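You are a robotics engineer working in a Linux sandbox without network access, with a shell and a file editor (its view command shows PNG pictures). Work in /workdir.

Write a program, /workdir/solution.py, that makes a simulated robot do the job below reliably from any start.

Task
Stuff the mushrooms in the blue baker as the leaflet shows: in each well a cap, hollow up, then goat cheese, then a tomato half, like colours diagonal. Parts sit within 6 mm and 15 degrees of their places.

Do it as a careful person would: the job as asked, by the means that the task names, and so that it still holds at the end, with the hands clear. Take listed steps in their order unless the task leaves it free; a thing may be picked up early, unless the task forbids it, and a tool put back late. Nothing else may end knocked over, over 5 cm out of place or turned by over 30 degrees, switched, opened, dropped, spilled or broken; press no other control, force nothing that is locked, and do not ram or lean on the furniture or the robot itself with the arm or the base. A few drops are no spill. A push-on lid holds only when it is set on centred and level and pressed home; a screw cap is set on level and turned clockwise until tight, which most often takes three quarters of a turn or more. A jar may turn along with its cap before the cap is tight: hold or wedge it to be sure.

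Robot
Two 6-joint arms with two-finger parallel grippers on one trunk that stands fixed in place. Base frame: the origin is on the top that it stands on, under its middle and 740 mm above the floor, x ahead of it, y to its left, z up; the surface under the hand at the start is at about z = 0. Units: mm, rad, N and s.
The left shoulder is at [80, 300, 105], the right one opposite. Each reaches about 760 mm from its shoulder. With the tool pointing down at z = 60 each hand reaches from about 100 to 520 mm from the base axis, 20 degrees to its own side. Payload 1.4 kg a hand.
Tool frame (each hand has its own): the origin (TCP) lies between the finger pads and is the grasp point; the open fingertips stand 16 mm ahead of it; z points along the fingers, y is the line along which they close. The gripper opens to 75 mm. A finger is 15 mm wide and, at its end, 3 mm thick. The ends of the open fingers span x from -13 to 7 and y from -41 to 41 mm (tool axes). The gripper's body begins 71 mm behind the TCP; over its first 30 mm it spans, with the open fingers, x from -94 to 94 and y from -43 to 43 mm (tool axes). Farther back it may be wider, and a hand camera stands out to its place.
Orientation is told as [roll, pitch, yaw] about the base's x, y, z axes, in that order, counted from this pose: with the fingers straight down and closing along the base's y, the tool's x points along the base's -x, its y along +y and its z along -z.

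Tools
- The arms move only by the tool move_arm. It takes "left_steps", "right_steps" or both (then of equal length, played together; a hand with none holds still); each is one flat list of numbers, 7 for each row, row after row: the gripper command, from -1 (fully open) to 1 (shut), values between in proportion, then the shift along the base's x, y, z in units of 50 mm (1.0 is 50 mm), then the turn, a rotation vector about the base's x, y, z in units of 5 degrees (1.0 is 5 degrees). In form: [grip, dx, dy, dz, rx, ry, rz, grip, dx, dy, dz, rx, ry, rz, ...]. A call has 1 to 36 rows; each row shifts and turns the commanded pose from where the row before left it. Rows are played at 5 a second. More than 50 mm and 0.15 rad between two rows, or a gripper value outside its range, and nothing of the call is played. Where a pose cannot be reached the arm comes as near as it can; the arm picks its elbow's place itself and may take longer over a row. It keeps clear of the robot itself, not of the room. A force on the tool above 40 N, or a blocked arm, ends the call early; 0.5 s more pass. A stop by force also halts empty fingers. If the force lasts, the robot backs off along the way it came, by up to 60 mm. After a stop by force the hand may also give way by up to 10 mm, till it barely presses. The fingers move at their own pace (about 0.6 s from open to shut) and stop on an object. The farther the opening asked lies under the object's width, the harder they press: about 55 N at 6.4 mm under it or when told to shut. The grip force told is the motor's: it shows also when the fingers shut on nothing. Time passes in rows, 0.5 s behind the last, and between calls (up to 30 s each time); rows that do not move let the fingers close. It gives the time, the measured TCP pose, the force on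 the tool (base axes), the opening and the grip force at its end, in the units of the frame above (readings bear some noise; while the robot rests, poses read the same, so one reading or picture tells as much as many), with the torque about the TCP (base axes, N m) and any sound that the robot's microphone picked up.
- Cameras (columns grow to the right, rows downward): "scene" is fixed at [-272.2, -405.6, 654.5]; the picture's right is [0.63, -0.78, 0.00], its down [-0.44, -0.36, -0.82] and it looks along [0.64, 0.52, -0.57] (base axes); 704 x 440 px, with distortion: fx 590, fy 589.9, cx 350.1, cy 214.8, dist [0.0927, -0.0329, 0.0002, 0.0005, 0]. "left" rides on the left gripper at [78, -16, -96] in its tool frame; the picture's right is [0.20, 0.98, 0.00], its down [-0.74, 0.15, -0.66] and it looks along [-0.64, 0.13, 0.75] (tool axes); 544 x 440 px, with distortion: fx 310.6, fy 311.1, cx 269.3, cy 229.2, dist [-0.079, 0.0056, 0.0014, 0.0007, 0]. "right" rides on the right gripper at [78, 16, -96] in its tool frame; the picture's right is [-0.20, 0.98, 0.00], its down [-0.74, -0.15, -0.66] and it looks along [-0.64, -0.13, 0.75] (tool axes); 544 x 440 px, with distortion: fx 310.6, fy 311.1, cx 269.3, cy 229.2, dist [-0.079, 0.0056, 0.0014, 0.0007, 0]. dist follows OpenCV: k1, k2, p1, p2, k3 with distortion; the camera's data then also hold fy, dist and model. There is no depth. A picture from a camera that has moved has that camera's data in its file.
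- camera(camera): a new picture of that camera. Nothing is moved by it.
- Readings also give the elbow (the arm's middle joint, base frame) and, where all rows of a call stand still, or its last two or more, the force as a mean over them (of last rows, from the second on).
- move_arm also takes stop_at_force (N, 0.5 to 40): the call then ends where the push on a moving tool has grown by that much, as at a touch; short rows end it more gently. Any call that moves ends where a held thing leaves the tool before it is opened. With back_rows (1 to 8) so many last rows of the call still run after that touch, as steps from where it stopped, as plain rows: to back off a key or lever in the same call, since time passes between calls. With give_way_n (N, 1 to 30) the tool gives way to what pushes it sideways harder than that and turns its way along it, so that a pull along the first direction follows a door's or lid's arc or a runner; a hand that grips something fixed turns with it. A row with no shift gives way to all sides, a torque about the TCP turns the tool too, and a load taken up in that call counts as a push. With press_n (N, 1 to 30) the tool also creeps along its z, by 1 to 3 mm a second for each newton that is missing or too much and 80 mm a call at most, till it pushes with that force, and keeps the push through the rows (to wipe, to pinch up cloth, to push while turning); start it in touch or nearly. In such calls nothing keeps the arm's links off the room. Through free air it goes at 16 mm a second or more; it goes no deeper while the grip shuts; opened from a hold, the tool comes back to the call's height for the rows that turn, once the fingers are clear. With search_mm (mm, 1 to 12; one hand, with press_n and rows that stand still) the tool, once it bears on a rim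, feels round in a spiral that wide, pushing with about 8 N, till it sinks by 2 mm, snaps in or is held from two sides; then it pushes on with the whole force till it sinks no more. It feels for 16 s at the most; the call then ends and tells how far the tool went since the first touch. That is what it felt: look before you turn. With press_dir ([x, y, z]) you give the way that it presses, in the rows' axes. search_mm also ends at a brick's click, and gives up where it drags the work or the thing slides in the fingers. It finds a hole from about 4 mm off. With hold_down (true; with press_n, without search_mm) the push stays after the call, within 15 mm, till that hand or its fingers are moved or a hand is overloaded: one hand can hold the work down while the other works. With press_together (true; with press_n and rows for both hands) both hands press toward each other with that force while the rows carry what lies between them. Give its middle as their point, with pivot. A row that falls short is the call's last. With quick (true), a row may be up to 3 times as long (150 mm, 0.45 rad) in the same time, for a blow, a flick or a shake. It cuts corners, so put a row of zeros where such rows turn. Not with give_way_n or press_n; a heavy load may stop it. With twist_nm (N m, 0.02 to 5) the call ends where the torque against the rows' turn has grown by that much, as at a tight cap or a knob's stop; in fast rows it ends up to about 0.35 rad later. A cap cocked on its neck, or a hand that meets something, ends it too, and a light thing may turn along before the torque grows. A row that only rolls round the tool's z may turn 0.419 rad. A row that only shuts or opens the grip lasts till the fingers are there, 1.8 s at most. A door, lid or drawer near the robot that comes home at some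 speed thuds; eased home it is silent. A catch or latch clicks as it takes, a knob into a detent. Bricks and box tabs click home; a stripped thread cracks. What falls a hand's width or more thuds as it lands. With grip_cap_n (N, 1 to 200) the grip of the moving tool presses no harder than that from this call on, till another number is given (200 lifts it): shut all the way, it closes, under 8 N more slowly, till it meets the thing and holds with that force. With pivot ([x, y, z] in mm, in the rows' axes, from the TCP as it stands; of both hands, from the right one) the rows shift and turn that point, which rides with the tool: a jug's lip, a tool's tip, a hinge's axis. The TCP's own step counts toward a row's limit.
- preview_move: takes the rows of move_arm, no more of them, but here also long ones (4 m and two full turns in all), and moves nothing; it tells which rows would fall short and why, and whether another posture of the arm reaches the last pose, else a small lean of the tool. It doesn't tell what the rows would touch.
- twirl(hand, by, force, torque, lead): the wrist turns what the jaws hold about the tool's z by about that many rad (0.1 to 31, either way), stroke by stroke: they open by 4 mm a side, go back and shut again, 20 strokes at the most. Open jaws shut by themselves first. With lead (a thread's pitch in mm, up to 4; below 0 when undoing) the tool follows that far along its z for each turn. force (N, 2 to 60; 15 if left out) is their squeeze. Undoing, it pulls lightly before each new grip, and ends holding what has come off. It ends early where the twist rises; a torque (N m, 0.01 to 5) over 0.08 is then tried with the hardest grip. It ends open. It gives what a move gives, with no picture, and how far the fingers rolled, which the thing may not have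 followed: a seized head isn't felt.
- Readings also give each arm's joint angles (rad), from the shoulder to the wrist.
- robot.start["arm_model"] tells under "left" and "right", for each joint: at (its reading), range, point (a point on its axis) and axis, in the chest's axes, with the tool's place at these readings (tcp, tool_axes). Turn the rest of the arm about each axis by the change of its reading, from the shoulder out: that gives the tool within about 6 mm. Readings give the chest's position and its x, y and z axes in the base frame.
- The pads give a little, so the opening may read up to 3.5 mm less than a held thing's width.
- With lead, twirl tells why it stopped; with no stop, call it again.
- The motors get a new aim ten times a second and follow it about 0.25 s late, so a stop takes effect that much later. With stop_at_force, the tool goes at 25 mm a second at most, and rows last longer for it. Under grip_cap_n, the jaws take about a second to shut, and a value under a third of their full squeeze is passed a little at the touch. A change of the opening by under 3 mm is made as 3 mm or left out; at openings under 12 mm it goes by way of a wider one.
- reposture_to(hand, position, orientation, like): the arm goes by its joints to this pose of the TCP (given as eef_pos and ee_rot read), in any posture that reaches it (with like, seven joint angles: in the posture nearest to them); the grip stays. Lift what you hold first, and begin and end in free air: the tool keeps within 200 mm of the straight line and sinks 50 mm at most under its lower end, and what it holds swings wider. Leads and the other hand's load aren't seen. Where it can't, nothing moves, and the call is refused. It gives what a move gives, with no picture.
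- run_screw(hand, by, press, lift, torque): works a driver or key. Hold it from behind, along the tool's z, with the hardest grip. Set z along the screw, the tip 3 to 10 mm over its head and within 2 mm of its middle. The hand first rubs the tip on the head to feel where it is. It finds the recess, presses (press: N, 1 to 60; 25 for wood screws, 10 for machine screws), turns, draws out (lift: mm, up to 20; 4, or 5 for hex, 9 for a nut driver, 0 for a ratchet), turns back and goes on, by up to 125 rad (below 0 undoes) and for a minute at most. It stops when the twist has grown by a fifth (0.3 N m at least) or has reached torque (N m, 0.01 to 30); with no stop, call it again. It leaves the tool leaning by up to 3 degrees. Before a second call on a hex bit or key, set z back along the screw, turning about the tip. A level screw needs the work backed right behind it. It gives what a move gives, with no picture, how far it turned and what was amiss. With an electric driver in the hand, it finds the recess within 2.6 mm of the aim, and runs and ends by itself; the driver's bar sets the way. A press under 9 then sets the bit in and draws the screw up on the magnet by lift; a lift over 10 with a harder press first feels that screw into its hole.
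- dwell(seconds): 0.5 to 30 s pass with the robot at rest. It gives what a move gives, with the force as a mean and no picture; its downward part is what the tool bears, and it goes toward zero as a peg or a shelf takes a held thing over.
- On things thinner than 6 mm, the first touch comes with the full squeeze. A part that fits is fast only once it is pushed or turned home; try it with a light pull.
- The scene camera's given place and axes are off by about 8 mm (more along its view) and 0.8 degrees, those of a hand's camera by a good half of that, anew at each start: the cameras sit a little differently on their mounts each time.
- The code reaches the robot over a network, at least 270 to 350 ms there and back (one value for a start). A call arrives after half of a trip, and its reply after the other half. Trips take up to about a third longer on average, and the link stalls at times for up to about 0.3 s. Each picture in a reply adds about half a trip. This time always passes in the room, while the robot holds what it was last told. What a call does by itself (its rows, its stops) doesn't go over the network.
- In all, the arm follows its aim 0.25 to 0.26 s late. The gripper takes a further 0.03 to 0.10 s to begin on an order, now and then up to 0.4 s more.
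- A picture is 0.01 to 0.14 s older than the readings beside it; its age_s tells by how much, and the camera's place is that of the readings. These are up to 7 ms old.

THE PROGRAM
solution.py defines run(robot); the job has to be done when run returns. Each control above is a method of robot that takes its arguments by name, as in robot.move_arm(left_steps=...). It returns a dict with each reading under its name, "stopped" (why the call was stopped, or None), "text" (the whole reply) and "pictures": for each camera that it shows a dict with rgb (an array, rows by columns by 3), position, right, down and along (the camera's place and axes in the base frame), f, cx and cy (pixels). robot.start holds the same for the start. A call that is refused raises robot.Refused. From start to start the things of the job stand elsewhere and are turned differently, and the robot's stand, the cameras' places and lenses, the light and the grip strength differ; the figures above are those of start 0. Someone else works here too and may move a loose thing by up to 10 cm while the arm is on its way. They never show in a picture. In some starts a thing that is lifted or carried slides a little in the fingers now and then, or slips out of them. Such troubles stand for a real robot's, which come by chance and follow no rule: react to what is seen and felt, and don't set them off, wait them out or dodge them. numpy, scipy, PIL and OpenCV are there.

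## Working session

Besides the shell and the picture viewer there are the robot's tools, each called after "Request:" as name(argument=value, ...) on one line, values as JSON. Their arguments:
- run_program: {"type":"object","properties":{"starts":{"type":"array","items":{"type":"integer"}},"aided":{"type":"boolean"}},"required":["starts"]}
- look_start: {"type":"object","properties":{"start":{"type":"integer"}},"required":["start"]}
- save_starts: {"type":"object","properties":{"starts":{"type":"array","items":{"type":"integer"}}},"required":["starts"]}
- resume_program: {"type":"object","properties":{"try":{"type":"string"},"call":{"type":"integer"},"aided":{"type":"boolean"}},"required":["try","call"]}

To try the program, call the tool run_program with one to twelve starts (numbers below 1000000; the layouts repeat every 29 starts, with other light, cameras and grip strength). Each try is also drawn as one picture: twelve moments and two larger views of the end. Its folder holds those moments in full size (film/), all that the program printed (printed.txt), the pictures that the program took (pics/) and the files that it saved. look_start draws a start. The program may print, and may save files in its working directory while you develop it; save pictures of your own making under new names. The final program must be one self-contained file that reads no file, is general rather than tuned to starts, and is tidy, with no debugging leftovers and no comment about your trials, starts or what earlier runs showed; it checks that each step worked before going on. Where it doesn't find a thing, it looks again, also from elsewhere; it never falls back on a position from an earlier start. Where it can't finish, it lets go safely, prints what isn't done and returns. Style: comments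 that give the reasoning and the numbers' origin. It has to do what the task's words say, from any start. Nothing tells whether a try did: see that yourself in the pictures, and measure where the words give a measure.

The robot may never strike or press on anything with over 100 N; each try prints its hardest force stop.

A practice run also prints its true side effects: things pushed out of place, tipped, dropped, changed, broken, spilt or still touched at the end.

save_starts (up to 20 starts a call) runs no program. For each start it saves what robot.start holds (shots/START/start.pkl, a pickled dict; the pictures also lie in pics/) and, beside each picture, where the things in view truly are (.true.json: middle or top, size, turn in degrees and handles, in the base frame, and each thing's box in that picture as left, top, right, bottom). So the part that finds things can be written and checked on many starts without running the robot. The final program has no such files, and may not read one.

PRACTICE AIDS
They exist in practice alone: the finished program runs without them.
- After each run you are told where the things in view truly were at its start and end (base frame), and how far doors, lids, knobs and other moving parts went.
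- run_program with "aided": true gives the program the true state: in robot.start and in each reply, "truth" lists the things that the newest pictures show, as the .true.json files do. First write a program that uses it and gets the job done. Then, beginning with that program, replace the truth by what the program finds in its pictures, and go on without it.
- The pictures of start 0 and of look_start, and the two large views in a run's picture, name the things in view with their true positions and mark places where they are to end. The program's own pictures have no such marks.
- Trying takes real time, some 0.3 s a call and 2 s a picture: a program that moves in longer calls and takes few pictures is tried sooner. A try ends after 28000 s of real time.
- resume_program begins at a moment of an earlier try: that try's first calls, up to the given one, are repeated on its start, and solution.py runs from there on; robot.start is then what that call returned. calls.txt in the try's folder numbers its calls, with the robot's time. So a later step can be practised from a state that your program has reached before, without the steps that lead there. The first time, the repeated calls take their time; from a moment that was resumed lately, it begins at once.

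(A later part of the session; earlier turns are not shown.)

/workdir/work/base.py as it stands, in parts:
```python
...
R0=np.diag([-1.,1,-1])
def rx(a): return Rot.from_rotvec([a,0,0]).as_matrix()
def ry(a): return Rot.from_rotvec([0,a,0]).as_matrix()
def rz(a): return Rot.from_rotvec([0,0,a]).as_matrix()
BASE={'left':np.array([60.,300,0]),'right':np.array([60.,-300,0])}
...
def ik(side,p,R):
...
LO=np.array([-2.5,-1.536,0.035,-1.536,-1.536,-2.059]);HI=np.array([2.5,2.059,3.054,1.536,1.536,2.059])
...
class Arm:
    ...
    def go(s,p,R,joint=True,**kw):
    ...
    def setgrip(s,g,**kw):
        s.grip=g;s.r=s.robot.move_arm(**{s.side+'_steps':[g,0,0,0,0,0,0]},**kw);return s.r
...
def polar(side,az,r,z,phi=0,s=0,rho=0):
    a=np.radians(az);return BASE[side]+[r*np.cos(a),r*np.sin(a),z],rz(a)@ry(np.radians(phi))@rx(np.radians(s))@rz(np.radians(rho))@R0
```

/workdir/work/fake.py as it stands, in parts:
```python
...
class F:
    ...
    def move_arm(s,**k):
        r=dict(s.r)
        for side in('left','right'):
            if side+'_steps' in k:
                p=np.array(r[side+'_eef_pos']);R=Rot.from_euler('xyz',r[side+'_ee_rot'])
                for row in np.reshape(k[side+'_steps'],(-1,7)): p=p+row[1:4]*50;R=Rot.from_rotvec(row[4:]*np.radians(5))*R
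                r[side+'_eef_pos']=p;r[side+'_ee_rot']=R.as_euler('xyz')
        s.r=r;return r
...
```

View /workdir/work/s.png

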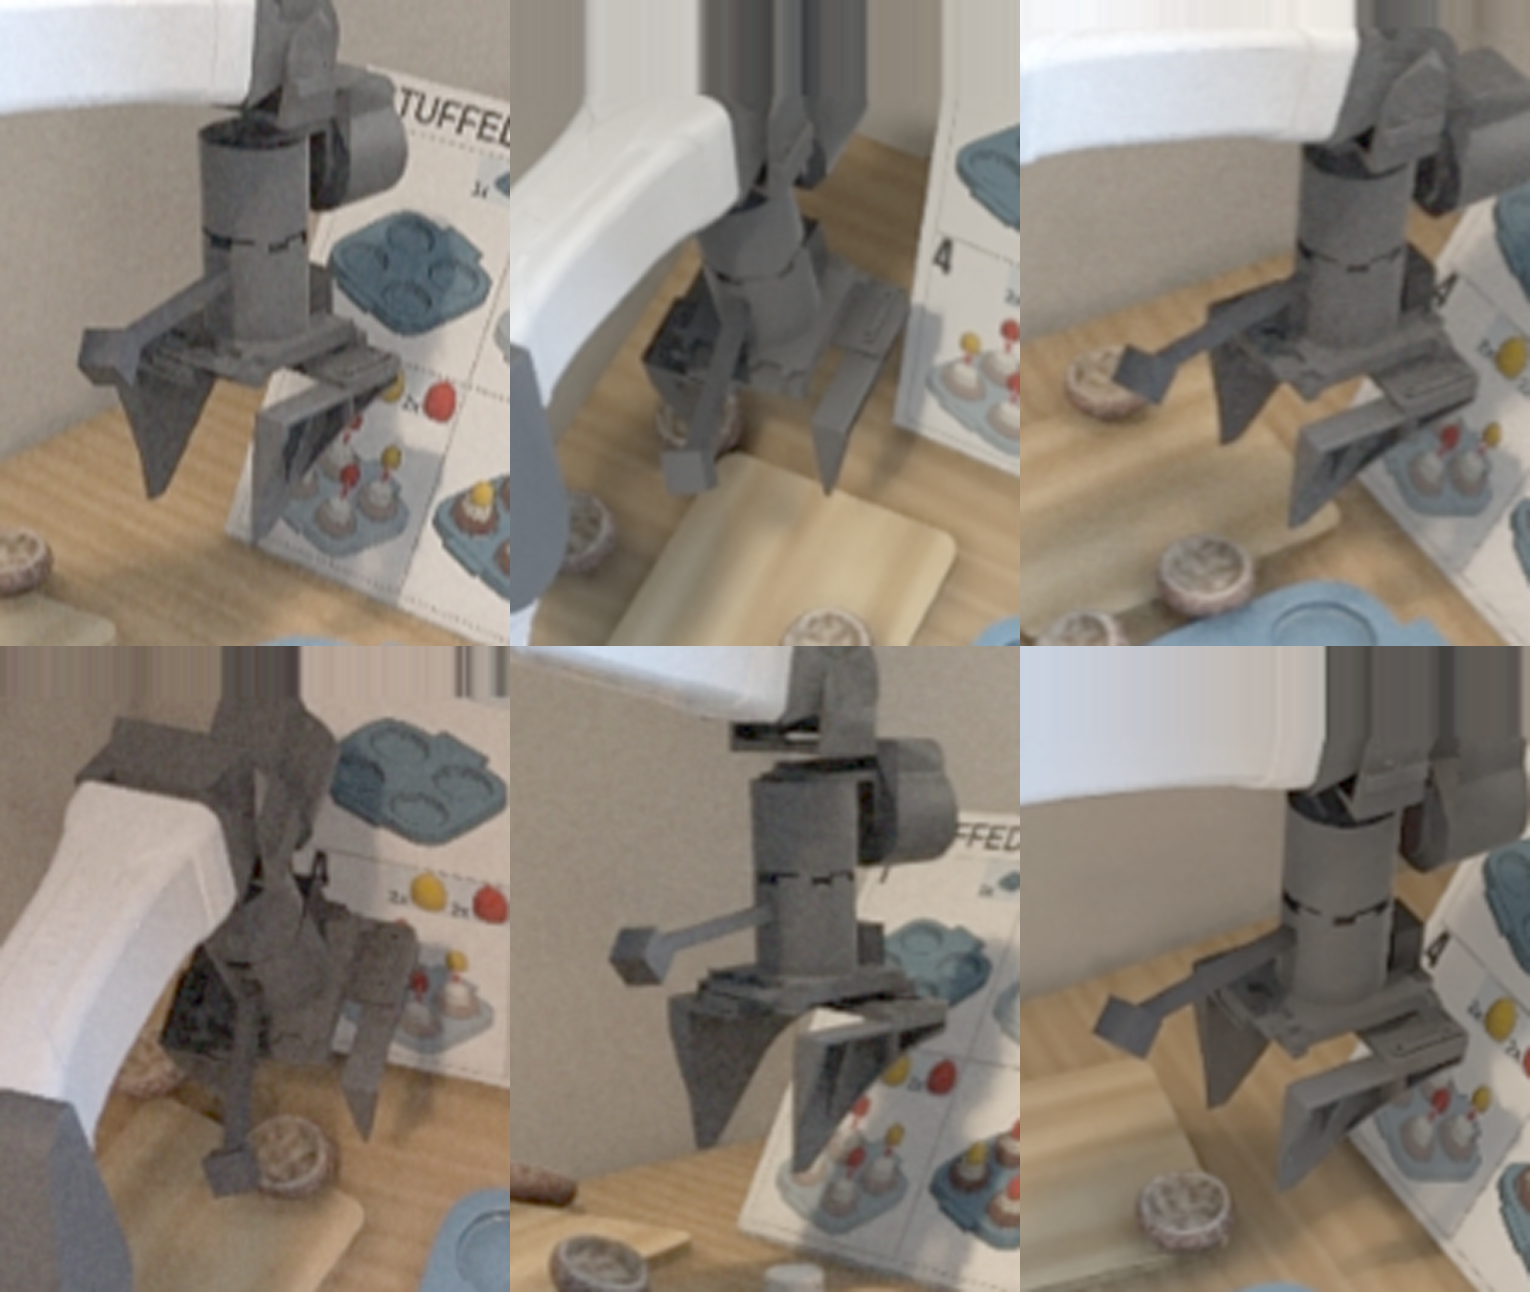

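```bash
cd /workdir && df -h . | tail -1; ls runs/006_start1 runs/006_start1/pics | head -20; du -sh runs/*; head -5 runs/006_start1/calls.txt; cat work/t5.py; cat work/t12.py
```

```text
/dev/vda        252G  1.7G   80G   3% /
runs/006_start1:
calls.txt
film
film.png
log.pkl
pics
printed.txt
solution.py

runs/006_start1/pics:
000_left.json
000_left.png
000_right.json
000_right.png
000_scene.json
000_scene.png
004_left.json
004_left.png
007_left.json
007_left.png
1.1M	runs/002_start1
9.6M	runs/004_start0
33M	runs/005_start0
46M	runs/006_start1
46M	runs/006_start19
45M	runs/006_start2
1 1.5 s move_arm
2 6.2 s move_arm
3 6.5 s camera
4 11.6 s move_arm
5 11.9 s camera
from bfit import *
from base import *
import bfit
def mount(side):
    sg=1 if side=='left' else -1
    t=np.array([78,-16*sg,-96.])
    Rs=[];ts=[]
    for i in range(29):
        s=pickle.load(open(f'shots/{i}/start.pkl','rb'));p,R=pose(side,s);c=Cam(s['pictures'][side]);Rs.append(R.T@c.R);ts.append(R.T@(c.t-p))
    return Rot.from_matrix(Rs).mean().as_matrix(),np.mean(ts,0)
MT={s:mount(s) for s in('left','right')};print(MT)
def fmask(rgb):
    f=cv2.GaussianBlur(rgb,(0,0),1.5).astype(float);m=(f.max(2)<95)&(abs(f[...,2]-f[...,0])<14);m[:150]=False
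    m=cv2.morphologyEx(m.astype(np.uint8),cv2.MORPH_OPEN,np.ones((3,3)));m[330:]=1
    n,l=cv2.connectedComponents(m);return cv2.dilate((l==l[-1,200]).astype(np.uint8),np.ones((7,7)))>0
g=np.array([42,31.33,28.97,8.6,4.81,88,16.36]);out={}
for st in (1,2,19):
    log=pickle.load(open(f'runs/006_start{st}/log.pkl','rb'))
    b=[t for t in log[0]['truth'] if 'baker' in t['name']][0];Rb=rz(np.radians(b['yaw']+90));tb=np.array([*b['centre'][:2],-1.36]);D=[]
    for i,e in enumerate(log):
        x,M,res=fitone(e['pic'],Rb,tb,g,fm=fmask(e['pic']['rgb']));c=withpose(e['pic'],x);c0=Cam(e['pic'])
        Rm,tm=MT[e['side']];R=c0.R@Rm.T;p=c0.t-R@tm
        D.append(dict(side=e['side'],tag=e['tag'],q=ik(e['side'],p,R),R=c.R,t=c.t,M=M,med=np.median(abs(res)),pic={k:v for k,v in e['pic'].items()}|{'rgb':None},x=x))
    print(st,[(int(d['M'][0].sum()),round(float(d['med']),2)) for d in D])
    out[st]=(D,Rb,tb)
pickle.dump((out,MT,g),open('work/cal.pkl','wb'))
src=open('work/t11.py').read();exec(src[:src.index('C=[];K=[]')])
PO={'far':(0.2,1.46,1.39),'near':(-0.3,2.0,1.45)}
C=[];K=[]
for side,azs in(('left',range(-90,40,5)),('right',range(-10,90,5))):
    for az in azs:
        for n,sg in itertools.product(PO,(1,-1)):
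            c=cover(side,*fk(side,np.array([np.radians(az),*PO[n],-.5*sg,1.15*sg])))
            if c is not None: C.append(c[keep]);K.append((side,n,sg,az))
C=np.array(C)
def val(t): return (np.minimum(t,1)*4+np.minimum(t,2)).sum(-1)
for n in (10,12):
    sel=[]
    for i in range(n): sel.append(val(C[sel].sum(0)+C).argmax())
    for it in range(8):
        for i in range(n): sel[i]=val(C[sel[:i]+sel[i+1:]].sum(0)+C).argmax()
    t=C[sel].sum(0);print(n,sorted(K[i] for i in sel),(t>.5).mean(),(t>1.4).mean())
im=np.zeros(len(G));im[keep]=t+1
for row in im.reshape(X.shape)[::-2,::-1]: print(''.join(' .123456789'[0 if v==0 else int(round(v))] for v in row))
```

```bash
cd /workdir && cat > work/e3.py <<'EOF'
def run(robot):
    a=Arm(robot,'left',[]);a.go(*polar('left',0,220,120));out=[]
    def prev(p,R):
        p0,Ra=a.pose;rows=[]
        for p1,R1 in((p-R[:,2]*45,R),(p,R)):
            rows+=[-1,*((p1-p0)/50),*(Rot.from_matrix(R1@Ra.T).as_rotvec()/np.radians(5))];p0,Ra=p1,R1
        r=robot.preview_move(left_steps=[float(v) for v in rows]);return {k:v for k,v in r.items() if k in('text','left hand would fall short')}
    for r in(100,115,130,150):
        for rho in(0,45,90,-110):
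            for pitch in(-30,-15,0,15,30):
                R=rz(np.radians(rho))@ry(np.radians(pitch))@R0;p=BASE['left']+[r,0,25];q=ik('left',p,R)
                if q is None or (q<LO).any() or (q>HI).any(): continue
                out.append(('base',r,rho,pitch,p,R,q,prev(p,R)))
    a.go(*polar('left',-60,240,120))
    for p in((72,38,15),(80,5,15),(95,30,15)):
        for rho in(-170,-135,-90,-45,0):
            for pitch in(-30,0,30):
                R=rz(np.radians(rho))@ry(np.radians(pitch))@R0;p=np.array(p,float);q=ik('left',p,R)
                if q is None or (q<LO).any() or (q>HI).any(): continue
                out.append(('pole',p,rho,pitch,p,R,q,prev(p,R)))
    pickle.dump(out,open('prev.pkl','wb'));print(len(out))
EOF
cat work/base.py work/e3.py > solution.py
```

```text
(no output)
```

Request:
run_program(starts=[0], aided=true)

```text
start 0: the program ran to its end; ended at 46 s after 123 calls; force stops 0; side effects: none; picture: runs/007_start0/film.png
truly, at the start (base frame, mm): blue mushroom baker middle [356.0, 181.0, 8.0], turned -87.0 degrees; mushroom cap middle [364.0, 439.0, 24.0], turned 50.0 degrees; goat cheese round middle [532.0, -106.0, 10.0], turned -98.0 degrees; red tomato half middle [448.0, -17.0, 18.0], turned -127.0 degrees; mushroom cap middle [261.0, 85.0, 14.0], turned -138.0 degrees; goat cheese round middle [107.0, 53.0, 10.0], turned -102.0 degrees; yellow tomato half middle [340.0, -43.0, 18.0], turned 143.0 degrees; mushroom cap middle [207.0, 387.0, 24.0], turned 135.0 degrees; goat cheese round middle [327.0, -147.0, 10.0], turned 169.0 degrees; yellow tomato half middle [196.0, -104.0, 11.0], turned 0.0 degrees; mushroom cap middle [398.0, 65.0, 16.0], turned 149.0 degrees; goat cheese round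 middle [121.0, 181.0, 10.0], turned 51.0 degrees; red tomato half middle [241.0, -133.0, 11.0], turned 82.0 degrees; yellow probe lead middle [377.0, -289.0, 2.0]; red-tied lamb shank middle [393.0, -387.0, 32.0], turned 0.0 degrees; red probe lead middle [377.0, -209.0, 2.0]
truly, at the end (base frame, mm): blue mushroom baker middle [356.0, 181.0, 8.0], turned -87.0 degrees; mushroom cap middle [364.0, 439.0, 24.0], turned 50.0 degrees; goat cheese round middle [532.0, -106.0, 10.0], turned -98.0 degrees; red tomato half middle [448.0, -17.0, 18.0], turned -127.0 degrees; mushroom cap middle [261.0, 85.0, 14.0], turned -138.0 degrees; goat cheese round middle [107.0, 53.0, 10.0], turned -102.0 degrees; yellow tomato half middle [340.0, -43.0, 18.0], turned 143.0 degrees; mushroom cap middle [207.0, 387.0, 24.0], turned 135.0 degrees; goat cheese round middle [327.0, -147.0, 10.0], turned 169.0 degrees; yellow tomato half middle [196.0, -104.0, 11.0], turned 0.0 degrees; mushroom cap middle [398.0, 65.0, 16.0], turned 149.0 degrees; goat cheese round middle [121.0, 181.0, 10.0], turned 51.0 degrees; red tomato half middle [241.0, -133.0, 11.0], turned 82.0 degrees; yellow probe lead middle [377.0, -289.0, 2.0]; red-tied lamb shank middle [393.0, -387.0, 32.0], turned 0.0 degrees; red probe lead middle [377.0, -209.0, 2.0]
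left go [280. 300. 120.] err [-1.3 -0.5  3.5] [ 0.   0.4 -0.2] F [4.5, 0.5, 1.6] None 
left go [180.  92. 120.] err [ 2.   1.5 -5. ] [-0.6 -0.1  0.8] F [0.7, -1.3, 1.5] None 
121
```

```bash
cd /workdir && python3 -c "
import pickle,numpy as np,collections
o=pickle.load(open('runs/007_start0/prev.pkl','rb'))
seen=set()
for e in o:
    t=e[7]['text'];k=''.join(c for c in t if not c.isdigit())[:160]
    if k not in seen: seen.add(k);print(e[:4],e[7])
d=collections.defaultdict(list)
for e in o: d[(e[0],str(e[1]),e[2])].append(f\"{e[3]}:{e[7].get('left hand would fall short')}\")
for k,v in d.items(): print(k,v)
" | cut -c1-600
```

```text
('base', 100, 0, -30) {'text': "left hand would fall short: row 1, 2 (row 1: the arm would meet the robot's body; short by 80.0 mm and 0.279 rad; no clear posture reaches the last pose from here)", 'left hand would fall short': "row 1, 2 (row 1: the arm would meet the robot's body; short by 80.0 mm and 0.279 rad; no clear posture reaches the last pose from here)"}
('base', 100, 0, 0) {'text': "left hand would fall short: row 1, 2 (row 1: the arm would meet the robot's body; short by 30.0 mm and 0.0 rad; no clear posture reaches the last pose from here; it does with the tool turned by [0.367, 0.367, 0.0] rad about the base axes)", 'left hand would fall short': "row 1, 2 (row 1: the arm would meet the robot's body; short by 30.0 mm and 0.0 rad; no clear posture reaches the last pose from here; it does with the tool turned by [0.367, 0.367, 0.0] rad about the base axes)"}
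('base', 100, 0, 15) {'text': "left hand would fall short: row 2 (row 2: the arm would meet the robot's body; short by 41.0 mm and 0.0 rad; no clear posture reaches the last pose from here; it does with the tool turned by [-0.367, 0.367, 0.087] rad about the base axes)", 'left hand would fall short': "row 2 (row 2: the arm would meet the robot's body; short by 41.0 mm and 0.0 rad; no clear posture reaches the last pose from here; it does with the tool turned by [-0.367, 0.367, 0.087] rad about the base axes)"}
('base', 100, 0, 30) {'text': 'every row is in reach'}
('base', 100, 45, 0) {'text': "left hand would fall short: row 2 (row 2: the arm would meet the robot's body; short by 40.0 mm and 0.0 rad; another posture of the arm reaches the last pose)", 'left hand would fall short': "row 2 (row 2: the arm would meet the robot's body; short by 40.0 mm and 0.0 rad; another posture of the arm reaches the last pose)"}
('base', 115, 90, -30) {'text': 'left hand would fall short: row 1, 2 (row 1: joint 6 at its end (1 is at the shoulder); short by 5.0 mm and 0.07 rad; no clear posture reaches the last pose from here; it does with the tool turned by [0.0, 0.227, 0.14] rad about the base axes)', 'left hand would fall short': 'row 1, 2 (row 1: joint 6 at its end (1 is at the shoulder); short by 5.0 mm and 0.07 rad; no clear posture reaches the last pose from here; it does with the tool turned by [0.0, 0.227, 0.14] rad about the base axes)'}
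('base', 130, 45, -30) {'text': "left hand would fall short: row 1, 2 (row 1: the arm would meet the robot's body; short by 13.0 mm and 0.087 rad; another posture of the arm reaches the last pose)", 'left hand would fall short': "row 1, 2 (row 1: the arm would meet the robot's body; short by 13.0 mm and 0.087 rad; another posture of the arm reaches the last pose)"}
('pole', array([72., 38., 15.]), -90, -30) {'text': "left hand would fall short: row 2 (row 2: the arm would meet the robot's body; short by 46.0 mm and 0.0 rad; no clear posture reaches the last pose from here)", 'left hand would fall short': "row 2 (row 2: the arm would meet the robot's body; short by 46.0 mm and 0.0 rad; no clear posture reaches the last pose from here)"}
('pole', array([72., 38., 15.]), -90, 30) {'text': 'left hand would fall short: row 1, 2 (row 1: joint 4 at its end (1 is at the shoulder); short by 24.0 mm and 0.122 rad; no clear posture reaches the last pose from here)', 'left hand would fall short': 'row 1, 2 (row 1: joint 4 at its end (1 is at the shoulder); short by 24.0 mm and 0.122 rad; no clear posture reaches the last pose from here)'}
('pole', array([80.,  5., 15.]), -45, 30) {'text': 'left hand would fall short: row 1 (row 1: joint 4 at its end (1 is at the shoulder); short by 19.0 mm and 0.07 rad; another posture of the arm reaches the last pose)', 'left hand would fall short': 'row 1 (row 1: joint 4 at its end (1 is at the shoulder); short by 19.0 mm and 0.07 rad; another posture of the arm reaches the last pose)'}
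('base', '100', 0) ["-30:row 1, 2 (row 1: the arm would meet the robot's body; short by 80.0 mm and 0.279 rad; no clear posture reaches the last pose from here)", "-15:row 1, 2 (row 1: the arm would meet the robot's body; short by 56.0 mm and 0.105 rad; no clear posture reaches the last pose from here)", "0:row 1, 2 (row 1: the arm would meet the robot's body; short by 30.0 mm and 0.0 rad; no clear posture reaches the last pose from here; it does with the tool turned by [0.367, 0.367, 0.0] rad about the base axes)", "15:row 2 (row 2: the arm would meet the robot's body; short by 41.0 mm and 0.
('base', '100', 45) ["-30:row 1, 2 (row 1: the arm would meet the robot's body; short by 30.0 mm and 0.192 rad; no clear posture reaches the last pose from here; it does with the tool turned by [-0.367, 0.367, 0.0] rad about the base axes)", "-15:row 1, 2 (row 1: the arm would meet the robot's body; short by 17.0 mm and 0.105 rad; no clear posture reaches the last pose from here; it does with the tool turned by [-0.192, 0.192, 0.0] rad about the base axes)", "0:row 2 (row 2: the arm would meet the robot's body; short by 40.0 mm and 0.0 rad; another posture of the arm reaches the last pose)", '
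('base', '100', 90) ["-30:row 1, 2 (row 1: the arm would meet the robot's body; short by 26.0 mm and 0.332 rad; no clear posture reaches the last pose from here; it does with the tool turned by [0.0, 0.454, 0.262] rad about the base axes)", "-15:row 1, 2 (row 1: the arm would meet the robot's body; short by 26.0 mm and 0.314 rad; no clear posture reaches the last pose from here; it does with the tool turned by [0.0, 0.506, 0.14] rad about the base axes)", "0:row 1, 2 (row 1: the arm would meet the robot's body; short by 23.0 mm and 0.279 rad; no clear posture reaches the last pose from here; i
('base', '100', -110) ["-15:row 1, 2 (row 1: the arm would meet the robot's body; short by 18.0 mm and 0.262 rad; no clear posture reaches the last pose from here)", "0:row 1, 2 (row 1: the arm would meet the robot's body; short by 21.0 mm and 0.297 rad; no clear posture reaches the last pose from here; it does with the tool turned by [0.175, 0.489, 0.0] rad about the base axes)", "15:row 1, 2 (row 1: the arm would meet the robot's body; short by 27.0 mm and 0.384 rad; no clear posture reaches the last pose from here; it does with the tool turned by [0.175, 0.471, 0.14] rad about the base axes
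('base', '115', 0) ["-30:row 1, 2 (row 1: the arm would meet the robot's body; short by 71.0 mm and 0.279 rad; no clear posture reaches the last pose from here)", "-15:row 1, 2 (row 1: the arm would meet the robot's body; short by 47.0 mm and 0.087 rad; no clear posture reaches the last pose from here; it does with the tool turned by [0.349, 0.367, 0.105] rad about the base axes)", "0:row 1, 2 (row 1: the arm would meet the robot's body; short by 19.0 mm and 0.0 rad; no clear posture reaches the last pose from here; it does with the tool turned by [0.0, 0.524, 0.0] rad about the base axes)", "
('base', '115', 45) ["-30:row 1, 2 (row 1: the arm would meet the robot's body; short by 21.0 mm and 0.14 rad; no clear posture reaches the last pose from here; it does with the tool turned by [-0.367, 0.367, 0.0] rad about the base axes)", "-15:row 1, 2 (row 1: the arm would meet the robot's body; short by 6.0 mm and 0.035 rad; no clear posture reaches the last pose from here; it does with the tool turned by [-0.262, 0.0, -0.052] rad about the base axes)", '0:None', '15:None', '30:None']
('base', '115', 90) ['-30:row 1, 2 (row 1: joint 6 at its end (1 is at the shoulder); short by 5.0 mm and 0.07 rad; no clear posture reaches the last pose from here; it does with the tool turned by [0.0, 0.227, 0.14] rad about the base axes)', "-15:row 1, 2 (row 1: the arm would meet the robot's body; short by 10.0 mm and 0.14 rad; no clear posture reaches the last pose from here; it does with the tool turned by [0.0, 0.244, 0.07] rad about the base axes)", "0:row 1, 2 (row 1: the arm would meet the robot's body; short by 10.0 mm and 0.14 rad; no clear posture reaches the last pose from here; 
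('base', '115', -110) ["-15:row 1, 2 (row 1: the arm would meet the robot's body; short by 7.0 mm and 0.122 rad; no clear posture reaches the last pose from here; it does with the tool turned by [0.175, 0.471, -0.14] rad about the base axes)", "0:row 1, 2 (row 1: the arm would meet the robot's body; short by 9.0 mm and 0.157 rad; no clear posture reaches the last pose from here; it does with the tool turned by [0.175, 0.489, 0.0] rad about the base axes)", "15:row 1, 2 (row 1: the arm would meet the robot's body; short by 13.0 mm and 0.192 rad; no clear posture reaches the last pose from here;
('base', '130', 0) ["-30:row 1, 2 (row 1: the arm would meet the robot's body; short by 62.0 mm and 0.262 rad; no clear posture reaches the last pose from here)", "-15:row 1, 2 (row 1: the arm would meet the robot's body; short by 39.0 mm and 0.087 rad; no clear posture reaches the last pose from here; it does with the tool turned by [0.349, 0.367, 0.105] rad about the base axes)", "0:row 1, 2 (row 1: the arm would meet the robot's body; short by 8.0 mm and 0.0 rad; no clear posture reaches the last pose from here; it does with the tool turned by [0.192, 0.192, 0.0] rad about the base axes)", 
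('base', '130', 45) ["-30:row 1, 2 (row 1: the arm would meet the robot's body; short by 13.0 mm and 0.087 rad; another posture of the arm reaches the last pose)", '-15:None', '0:None', '15:None', '30:None']
('base', '130', 90) ['-30:None', "-15:row 2 (row 2: the arm would meet the robot's body; short by 29.0 mm and 0.0 rad; no clear posture reaches the last pose from here; it does with the tool turned by [-0.262, 0.0, 0.0] rad about the base axes)", "0:row 2 (row 2: the arm would meet the robot's body; short by 28.0 mm and 0.0 rad; another posture of the arm reaches the last pose)", '15:None', '30:None']
('base', '130', -110) ["-15:row 2 (row 2: the arm would meet the robot's body; short by 36.0 mm and 0.0 rad; no clear posture reaches the last pose from here; it does with the tool turned by [0.087, 0.244, -0.07] rad about the base axes)", "0:row 2 (row 2: the arm would meet the robot's body; short by 44.0 mm and 0.035 rad; no clear posture reaches the last pose from here; it does with the tool turned by [0.087, 0.244, 0.0] rad about the base axes)", "15:row 2 (row 2: the arm would meet the robot's body; short by 45.0 mm and 0.052 rad; no clear posture reaches the last pose from here; it does 
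('base', '150', 0) ["-30:row 1, 2 (row 1: the arm would meet the robot's body; short by 48.0 mm and 0.227 rad; no clear posture reaches the last pose from here; it does with the tool turned by [0.314, 0.367, 0.192] rad about the base axes)", "-15:row 1, 2 (row 1: the arm would meet the robot's body; short by 24.0 mm and 0.07 rad; no clear posture reaches the last pose from here; it does with the tool turned by [-0.367, 0.367, -0.105] rad about the base axes)", "0:row 2 (row 2: the arm would meet the robot's body; short by 34.0 mm and 0.0 rad; no clear posture reaches the last pose from here; i
('base', '150', 45) ['-30:None', '-15:None', '0:None', '15:None', '30:None']
('base', '150', 90) ['-30:None', '-15:None', '0:None', '15:None', '30:None']
('base', '150', -110) ['-15:None', '0:None', '15:None', '30:None']
('pole', '[72. 38. 15.]', -170) ['-30:None', "0:row 1, 2 (row 1: the arm would meet the robot's body; short by 26.0 mm and 0.367 rad; no clear posture reaches the last pose from here; it does with the tool turned by [-0.087, 0.524, 0.0] rad about the base axes)", "30:row 1, 2 (row 1: the arm would meet the robot's body; short by 81.0 mm and 1.03 rad; no clear posture reaches the last pose from here)"]
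('pole', '[72. 38. 15.]', -135) ['-30:None', "0:row 1, 2 (row 1: the arm would meet the robot's body; short by 38.0 mm and 0.384 rad; no clear posture reaches the last pose from here; it does with the tool turned by [-0.367, 0.367, 0.0] rad about the base axes)", "30:row 1, 2 (row 1: the arm would meet the robot's body; short by 65.0 mm and 0.576 rad; no clear posture reaches the last pose from here)"]
('pole', '[72. 38. 15.]', -90) ["-30:row 2 (row 2: the arm would meet the robot's body; short by 46.0 mm and 0.0 rad; no clear posture reaches the last pose from here)", "0:row 1, 2 (row 1: the arm would meet the robot's body; short by 14.0 mm and 0.052 rad; no clear posture reaches the last pose from here)", '30:row 1, 2 (row 1: joint 4 at its end (1 is at the shoulder); short by 24.0 mm and 0.122 rad; no clear posture reaches the last pose from here)']
('pole', '[72. 38. 15.]', -45) ["-30:row 1, 2 (row 1: the arm would meet the robot's body; short by 21.0 mm and 0.087 rad; no clear posture reaches the last pose from here)", "0:row 1, 2 (row 1: the arm would meet the robot's body; short by 13.0 mm and 0.017 rad; no clear posture reaches the last pose from here)", "30:row 1, 2 (row 1: the arm would meet the robot's body; short by 7.0 mm and 0.035 rad; no clear posture reaches the last pose from here)"]
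('pole', '[72. 38. 15.]', 0) ["-30:row 1, 2 (row 1: the arm would meet the robot's body; short by 15.0 mm and 0.122 rad; no clear posture reaches the last pose from here; it does with the tool turned by [-0.314, 0.367, -0.175] rad about the base axes)", "0:row 1, 2 (row 1: the arm would meet the robot's body; short by 11.0 mm and 0.087 rad; no clear posture reaches the last pose from here; it does with the tool turned by [-0.262, 0.0, 0.0] rad about the base axes)", '30:None']
('pole', '[80.  5. 15.]', -170) ['-30:None', "0:row 1, 2 (row 1: the arm would meet the robot's body; short by 49.0 mm and 0.646 rad; no clear posture reaches the last pose from here; it does with the tool turned by [-0.419, 0.297, 0.0] rad about the base axes)", "30:row 1, 2 (row 1: the arm would meet the robot's body; short by 84.0 mm and 1.012 rad; no clear posture reaches the last pose from here)"]
('pole', '[80.  5. 15.]', -135) ["-30:row 2 (row 2: the arm would meet the robot's body; short by 23.0 mm and 0.0 rad; no clear posture reaches the last pose from here; it does with the tool turned by [0.332, 0.314, -0.262] rad about the base axes)", "0:row 1, 2 (row 1: the arm would meet the robot's body; short by 28.0 mm and 0.262 rad; no clear posture reaches the last pose from here)", "30:row 1, 2 (row 1: the arm would meet the robot's body; short by 60.0 mm and 0.489 rad; no clear posture reaches the last pose from here)"]
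('pole', '[80.  5. 15.]', -90) ["-30:row 1, 2 (row 1: the arm would meet the robot's body; short by 14.0 mm and 0.07 rad; no clear posture reaches the last pose from here)", "0:row 1, 2 (row 1: the arm would meet the robot's body; short by 15.0 mm and 0.052 rad; no clear posture reaches the last pose from here)", '30:row 1, 2 (row 1: joint 4 at its end (1 is at the shoulder); short by 47.0 mm and 0.209 rad; no clear posture reaches the last pose from here)']
('pole', '[80.  5. 15.]', -45) ["-30:row 1, 2 (row 1: the arm would meet the robot's body; short by 27.0 mm and 0.105 rad; no clear posture reaches the last pose from here)", "0:row 1, 2 (row 1: the arm would meet the robot's body; short by 11.0 mm and 0.017 rad; no clear posture reaches the last pose from here; it does with the tool turned by [0.367, 0.367, 0.0] rad about the base axes)", '30:row 1 (row 1: joint 4 at its end (1 is at the shoulder); short by 19.0 mm and 0.07 rad; another posture of the arm reaches the last pose)']
('pole', '[80.  5. 15.]', 0) ["-30:row 1, 2 (row 1: the arm would meet the robot's body; short by 34.0 mm and 0.227 rad; no clear posture reaches the last pose from here; it does with the tool turned by [-0.454, 0.0, -0.262] rad about the base axes)", "0:row 1, 2 (row 1: the arm would meet the robot's body; short by 18.0 mm and 0.122 rad; no clear posture reaches the last pose from here; it does with the tool turned by [0.0, 0.262, 0.0] rad about the base axes)", '30:None']
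('pole', '[95. 30. 15.]', -170) ['-30:None', "0:row 2 (row 2: the arm would meet the robot's body; short by 44.0 mm and 0.035 rad; no clear posture reaches the last pose from here; it does with the tool turned by [-0.419, 0.297, 0.0] rad about the base axes)", "30:row 1, 2 (row 1: the arm would meet the robot's body; short by 69.0 mm and 0.977 rad; no clear posture reaches the last pose from here)"]
('pole', '[95. 30. 15.]', -135) ['-30:None', "0:row 1, 2 (row 1: the arm would meet the robot's body; short by 23.0 mm and 0.244 rad; no clear posture reaches the last pose from here; it does with the tool turned by [-0.367, 0.367, 0.0] rad about the base axes)", "30:row 1, 2 (row 1: the arm would meet the robot's body; short by 50.0 mm and 0.489 rad; no clear posture reaches the last pose from here)"]
('pole', '[95. 30. 15.]', -90) ["-30:row 2 (row 2: the arm would meet the robot's body; short by 18.0 mm and 0.0 rad; no clear posture reaches the last pose from here; it does with the tool turned by [0.0, 0.227, -0.122] rad about the base axes)", "0:row 2 (row 2: the arm would meet the robot's body; short by 36.0 mm and 0.0 rad; no clear posture reaches the last pose from here; it does with the tool turned by [0.0, 0.524, 0.0] rad about the base axes)", '30:row 1, 2 (row 1: joint 4 at its end (1 is at the shoulder); short by 29.0 mm and 0.157 rad; no clear posture reaches the last pose from h
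('pole', '[95. 30. 15.]', -45) ["-30:row 1, 2 (row 1: the arm would meet the robot's body; short by 5.0 mm and 0.017 rad; no clear posture reaches the last pose from here; it does with the tool turned by [-0.314, 0.332, -0.262] rad about the base axes)", "0:row 2 (row 2: the arm would meet the robot's body; short by 4.0 mm and 0.0 rad; no clear posture reaches the last pose from here; it does with the tool turned by [-0.192, 0.192, 0.0] rad about the base axes)", '30:row 1 (row 1: joint 4 at its end (1 is at the shoulder); short by 4.0 mm and 0.017 rad; another posture of the arm reaches the l
('pole', '[95. 30. 15.]', 0) ["-30:row 1, 2 (row 1: the arm would meet the robot's body; short by 8.0 mm and 0.07 rad; no clear posture reaches the last pose from here; it does with the tool turned by [-0.227, 0.0, -0.122] rad about the base axes)", "0:row 2 (row 2: the arm would meet the robot's body; short by 39.0 mm and 0.0 rad; no clear posture reaches the last pose from here; it does with the tool turned by [-0.262, 0.0, 0.0] rad about the base axes)", '30:None']
```

```bash
cd /workdir && cat > work/e3.py <<'EOF'
def run(robot):
    out=[];rng=np.random.default_rng(1)
    def prev(a,p,R):
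        p0,Ra=a.pose
        r=robot.preview_move(**{a.side+'_steps':[float(v) for v in [a.grip,*((p-p0)/50),*(Rot.from_matrix(R@Ra.T).as_rotvec()/np.radians(5))]]});return r['text']
    A={s:Arm(robot,s,[]) for s in('left','right')}
    for what,side,n,home in(('base','left',330,(0,220,120)),('pole','left',260,(-60,240,120)),('pole','right',130,(60,240,120))):
        a=A[side]
        if side=='right': A['left'].go(*polar('left',0,220,120))
        a.go(*polar(side,*home));k=0
        while k<n:
            if k==n//2 and a.grip==-1: a.setgrip(-.2)
            R=rz(rng.uniform(-np.pi,np.pi))@ry(rng.uniform(-.65,.65))@rx(rng.normal()*.1)@R0;z=rng.uniform(12,60 if k%3 else 130)
            if what=='base':
                az=rng.uniform(-.8,.3);r=rng.uniform(90,170);p=BASE[side]+[r*np.cos(az),r*np.sin(az),z]
            else:
                az=rng.uniform(-.3,1.1)*(1 if side=='left' else -1);r=rng.uniform(70,150);p=np.array([r*np.cos(az),r*np.sin(az),z])
            q=ik(side,p,R)
            if q is None or (q<LO+.05).any() or (q>HI-.05).any(): continue
            out.append((what,side,a.r[side+'_finger_gap'],p,R,q,prev(a,p,R)));k+=1
        a.setgrip(-1)
    # does the command persist after falling short?
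    a=A['left'];a.go(*polar('left',0,220,120))
    for row in([-1,-.9,0,0,0,0,0]*3,[-1,0,0,0,0,0,0],[-1,.4,0,0,0,0,0],[-1,.4,0,0,0,0,0]):
        r=robot.move_arm(left_steps=row);print(r['left_eef_pos'],r['stopped'],r['text'][:250].replace('\n',' | '))
    print(r.keys())
    pickle.dump(out,open('prev.pkl','wb'));print(len(out))
EOF
cat work/base.py work/e3.py > solution.py
```

```text
(no output)
```

Request:
run_program(starts=[1], aided=true)

```text
start 1: the program ran to its end; ended at 270 s after 735 calls; force stops 0; side effects: none; picture: runs/008_start1/film.png
truly, at the start (base frame, mm): blue mushroom baker middle [354.0, 116.0, 8.0], turned -86.0 degrees; mushroom cap middle [204.0, 231.0, 12.0], turned 24.0 degrees; goat cheese round middle [385.0, -237.0, 10.0], turned -178.0 degrees; red tomato half middle [94.0, -109.0, 11.0], turned -74.0 degrees; mushroom cap middle [167.0, 48.0, 12.0], turned 127.0 degrees; goat cheese round middle [468.0, -225.0, 10.0], turned -149.0 degrees; yellow tomato half middle [367.0, -42.0, 18.0], turned -168.0 degrees; mushroom cap middle [193.0, 325.0, 12.0], turned 136.0 degrees; goat cheese round middle [111.0, -53.0, 10.0], turned 59.0 degrees; yellow tomato half middle [424.0, -104.0, 18.0], turned -18.0 degrees; mushroom cap middle [380.0, 281.0, 24.0], turned -139.0 degrees; goat cheese round middle [241.0, -196.0, 14.0], turned 74.0 degrees; red tomato half middle [472.0, -58.0, 18.0], turned -168.0 degrees; red probe lead middle [377.0, -309.0, 2.0]; small maple board middle [338.0, 324.0, 6.0], turned -86.0 degrees; yellow probe lead middle [377.0, -389.0, 2.0]
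truly, at the end (base frame, mm): blue mushroom baker middle [354.0, 116.0, 8.0], turned -86.0 degrees; mushroom cap middle [204.0, 231.0, 12.0], turned 24.0 degrees; goat cheese round middle [385.0, -237.0, 10.0], turned -178.0 degrees; red tomato half middle [94.0, -109.0, 11.0], turned -74.0 degrees; mushroom cap middle [167.0, 48.0, 12.0], turned 127.0 degrees; goat cheese round middle [468.0, -225.0, 10.0], turned -149.0 degrees; mushroom cap middle [193.0, 325.0, 12.0], turned 136.0 degrees; goat cheese round middle [111.0, -53.0, 10.0], turned 59.0 degrees; yellow tomato half middle [424.0, -104.0, 18.0], turned -18.0 degrees; mushroom cap middle [380.0, 281.0, 24.0], turned -139.0 degrees; goat cheese round middle [241.0, -196.0, 14.0], turned 74.0 degrees; red tomato half middle [472.0, -58.0, 18.0], turned -168.0 degrees; slate board middle [335.0, -113.0, 4.0], turned -90.0 degrees; small maple board middle [338.0, 324.0, 6.0], turned -86.0 degrees; red probe lead middle [377.0, -309.0, 2.0]; yellow probe lead middle [377.0, -389.0, 2.0]
left go [280. 300. 120.] err [1.1 0.2 0.3] [-0.1  0.4  0.2] F [3.8, -1.9, 1.6] None 
left go [180.  92. 120.] err [-1.5  1.9 -0.5] [-0.2  0.   0.2] F [0.2, 0.5, 0.0] None 
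left go [280. 300. 120.] err [ 3.2 -1.5 -1.3] [ 0.4  0.1 -0.3] F [1.0, -0.3, 1.5] None 
right go [180. -92. 120.] err [ 0.5 -0.1 -0.6] [-0.3  0.3 -0.2] F [0.4, 2.3, 1.1] None 
left go [280. 300. 120.] err [0.4 0.2 0.7] [ 0.1 -0.1  0.3] F [1.8, -1.0, 0.3] None 
[144.5, 299.4, 122.1] None t: 266.2 | left_eef_pos: [144.5, 299.4, 122.1] | left_ee_rot: [0.002, 0.002, 0.004] | left_ft_force: [-0.7, 2.1, -1.7] | left_torque: [0.0, -0.01, -0.05] | left_finger_gap: 74.9 | left_finger_force: 0.1 | left_joint angles: [0.005, -0.564, 0.0, 2.239, 1.468, 1.573
[144.1, 299.5, 121.9] None t: 267.3 | left_eef_pos: [144.1, 299.5, 121.9] | left_ee_rot: [0.002, 0.0, 0.005] | left_ft_force: [-0.1, -0.2, 0.9] | left_mean force: [0.58, 0.2, 1.09] | left_torque: [-0.01, 0.0, 0.01] | left_finger_gap: 74.9 | left_finger_force: 0.0 | left_joint angles: [0.005, 
[161.3, 299.0, 119.8] None t: 268.3 | left_eef_pos: [161.3, 299.0, 119.8] | left_ee_rot: [0.002, 0.009, 0.005] | left_ft_force: [-1.2, -0.9, -2.8] | left_torque: [0.02, -0.02, 0.03] | left_finger_gap: 74.9 | left_finger_force: 0.2 | left_joint angles: [0.007, -0.489, 0.0, 2.215, 1.424, 1.57
[181.6, 299.0, 120.2] None t: 269.4 | left_eef_pos: [181.6, 299.0, 120.2] | left_ee_rot: [0.002, 0.007, 0.007] | left_ft_force: [-1.3, -0.7, -1.8] | left_torque: [0.03, -0.02, -0.01] | left_finger_gap: 74.9 | left_finger_force: 0.1 | left_joint angles: [0.005, -0.408, 0.0, 2.169, 1.388, 1.5
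dict_keys(['stopped', 'text', 't', 'left_eef_pos', 'left_ee_rot', 'left_ft_force', 'left_torque', 'left_finger_gap', 'left_finger_force', 'left_joint angles', 'left_elbow', 'right_eef_pos', 'right_ee_rot', 'right_ft_force', 'right_torque', 'right_finger_gap', 'right_finger_force', 'right_joint angles', 'right_elbow', "left joints allow a turn about the tool's z of", 'chest position', 'chest axes', 'truth', 'pictures'])
720
```

```bash
cd /workdir && cat > work/t14.py <<'EOF'
import pickle,numpy as np,sys
sys.path.insert(0,'work')
from base import *
from scipy.optimize import minimize
np.set_printoptions(suppress=True,linewidth=200,precision=1)
o=pickle.load(open('runs/008_start1/prev.pkl','rb'))
o=[e for e in o if not('at its end' in e[6] and 'no clear' in e[6])]
free=np.array([('in reach' in e[6]) or ('another posture' in e[6]) for e in o]);what=np.array([e[0] for e in o])
print(len(o),[(w,free[what==w].mean()) for w in('base','pole')],sum('another' in e[6] for e in o))
p=np.array([e[3] for e in o]);R=np.array([e[4] for e in o]);q=np.array([e[5] for e in o]);gap=np.array([e[2] for e in o]);sg=np.array([1 if e[1]=='left' else -1 for e in o]);B=np.array([BASE[e[1]] for e in o])
def seg(P,a,b):
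    d=b-a;t=np.clip(((P-a)*d).sum(-1)/(d*d).sum(-1),0,1);return np.linalg.norm(P-a-t[...,None]*d,axis=-1)
names='cam fy fz fx by bx mot base_r base_h sh_r up_r pole_r pole_h clamp_r clamp_h lean_r'.split()
x0=np.array([20,38,-80,8,38,-95,33,55,60,65,50,65,45,55,105,35.])
def clear(x):
    cam,fy,fz,fx,by,bx,mot,br,bh,sr,ur,pr,ph,cr,ch,lr=x;g=gap/2;z=0*g
    S=[(78+z,-16*sg,-97+z,cam+z),(-44+z,z,-110+z,mot+z),(-44+z,z,-166+z,mot+z)]
    for s in(1,-1): S+=[(fx+z,s*(g+fy),fz+z,z),(bx+z,s*(g+by),-75+z,z),(8+z,s*(g+3),15+z,z),(-4+z,s*(g+3),15+z,z),(fx/2+4+z,s*(g+fy/2),fz/2+7+z,z),(bx/2+z,s*(g+by/2),-30+z,z),((fx+bx)/2+z,s*(g+(fy+by)/2),-78+z,z)]
    S+=[(bx+z,z,-78+z,z)]
    S=np.array(S).transpose(2,0,1);P=np.einsum('nij,nkj->nki',R,S[...,:3])+p[:,None];r=S[...,3]
    u=np.c_[np.cos(q[:,0]),np.sin(q[:,0]),z];sh=B+20*u+[0,0,105];el=sh+264*(np.sin(q[:,1:2])*u+np.cos(q[:,1:2])*[0,0,1])
    def cyl(c,r,h): 
        a=np.hypot(P[...,0]-c[...,0],P[...,1]-c[...,1])-r;b=P[...,2]-h;return np.hypot(np.maximum(a,0),np.maximum(b,0))+np.minimum(np.maximum(a,b),0)
    d=[cyl(B[:,None],br,bh),np.linalg.norm(P-sh[:,None],axis=-1)-sr,seg(P,sh[:,None],el[:,None])-ur,cyl(np.zeros(2),pr,ph),cyl(np.zeros(2),cr,ch),seg(P,np.array([0,0,100.]),np.array([-200,0,446.]))-lr]
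    return np.array(d)-r
def cost(x): 
    c=clear(x).min((0,2));return np.logaddexp(0,-np.where(free,c,-c)/2).sum()+(((x-x0)/12)**2).sum()
r=minimize(cost,x0,method='Powell',options=dict(maxfev=4000));print(dict(zip(names,r.x.round(0).tolist())),r.fun)
D=clear(r.x);c=D.min((0,2));print('wrong',((c>0)!=free).mean(),np.sort(c[(c>0)!=free]).round(0))
import collections
print(collections.Counter((int(D[:,i].min(1).argmin()),int(D[:,i].min(0).argmin())) for i in np.where(abs(c)<8)[0]))
EOF
python3 work/t14.py
```

```text
720 [('base', np.float64(0.5545454545454546)), ('pole', np.float64(0.6307692307692307))] 11
{'cam': 3.0, 'fy': 17.0, 'fz': -108.0, 'fx': 14.0, 'by': 28.0, 'bx': -92.0, 'mot': 45.0, 'base_r': 58.0, 'base_h': 60.0, 'sh_r': 55.0, 'up_r': 54.0, 'pole_r': 55.0, 'pole_h': 57.0, 'clamp_r': 45.0, 'clamp_h': 96.0, 'lean_r': 34.0} 142.8667905939914
wrong 0.05694444444444444 [-13.  -8.  -7.  -6.  -6.  -6.  -5.  -5.  -4.  -4.  -3.  -3.  -3.  -2.  -1.  -1.  -1.  -1.  -1.  -1.  -0.  -0.  -0.   0.   0.   1.   1.   2.   2.   3.   3.   3.   3.   4.   4.   6.   6.  13.  14.
  17.  25.]
Counter({(2, 0): 11, (1, 14): 9, (1, 7): 9, (3, 5): 9, (5, 0): 9, (1, 10): 8, (5, 4): 7, (4, 8): 6, (1, 9): 5, (3, 12): 5, (1, 3): 4, (1, 16): 4, (3, 8): 4, (4, 11): 4, (1, 0): 3, (1, 1): 3, (3, 6): 3, (3, 13): 3, (3, 15): 3, (4, 15): 3, (1, 4): 2, (2, 10): 2, (1, 5): 2, (2, 4): 2, (1, 11): 2, (5, 17): 2, (5, 11): 2, (4, 14): 2, (4, 4): 2, (3, 11): 2, (1, 12): 1, (0, 12): 1, (4, 12): 1, (5, 9): 1, (5, 12): 1, (3, 0): 1, (5, 16): 1, (4, 17): 1, (5, 2): 1, (5, 1): 1, (4, 7): 1})
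```

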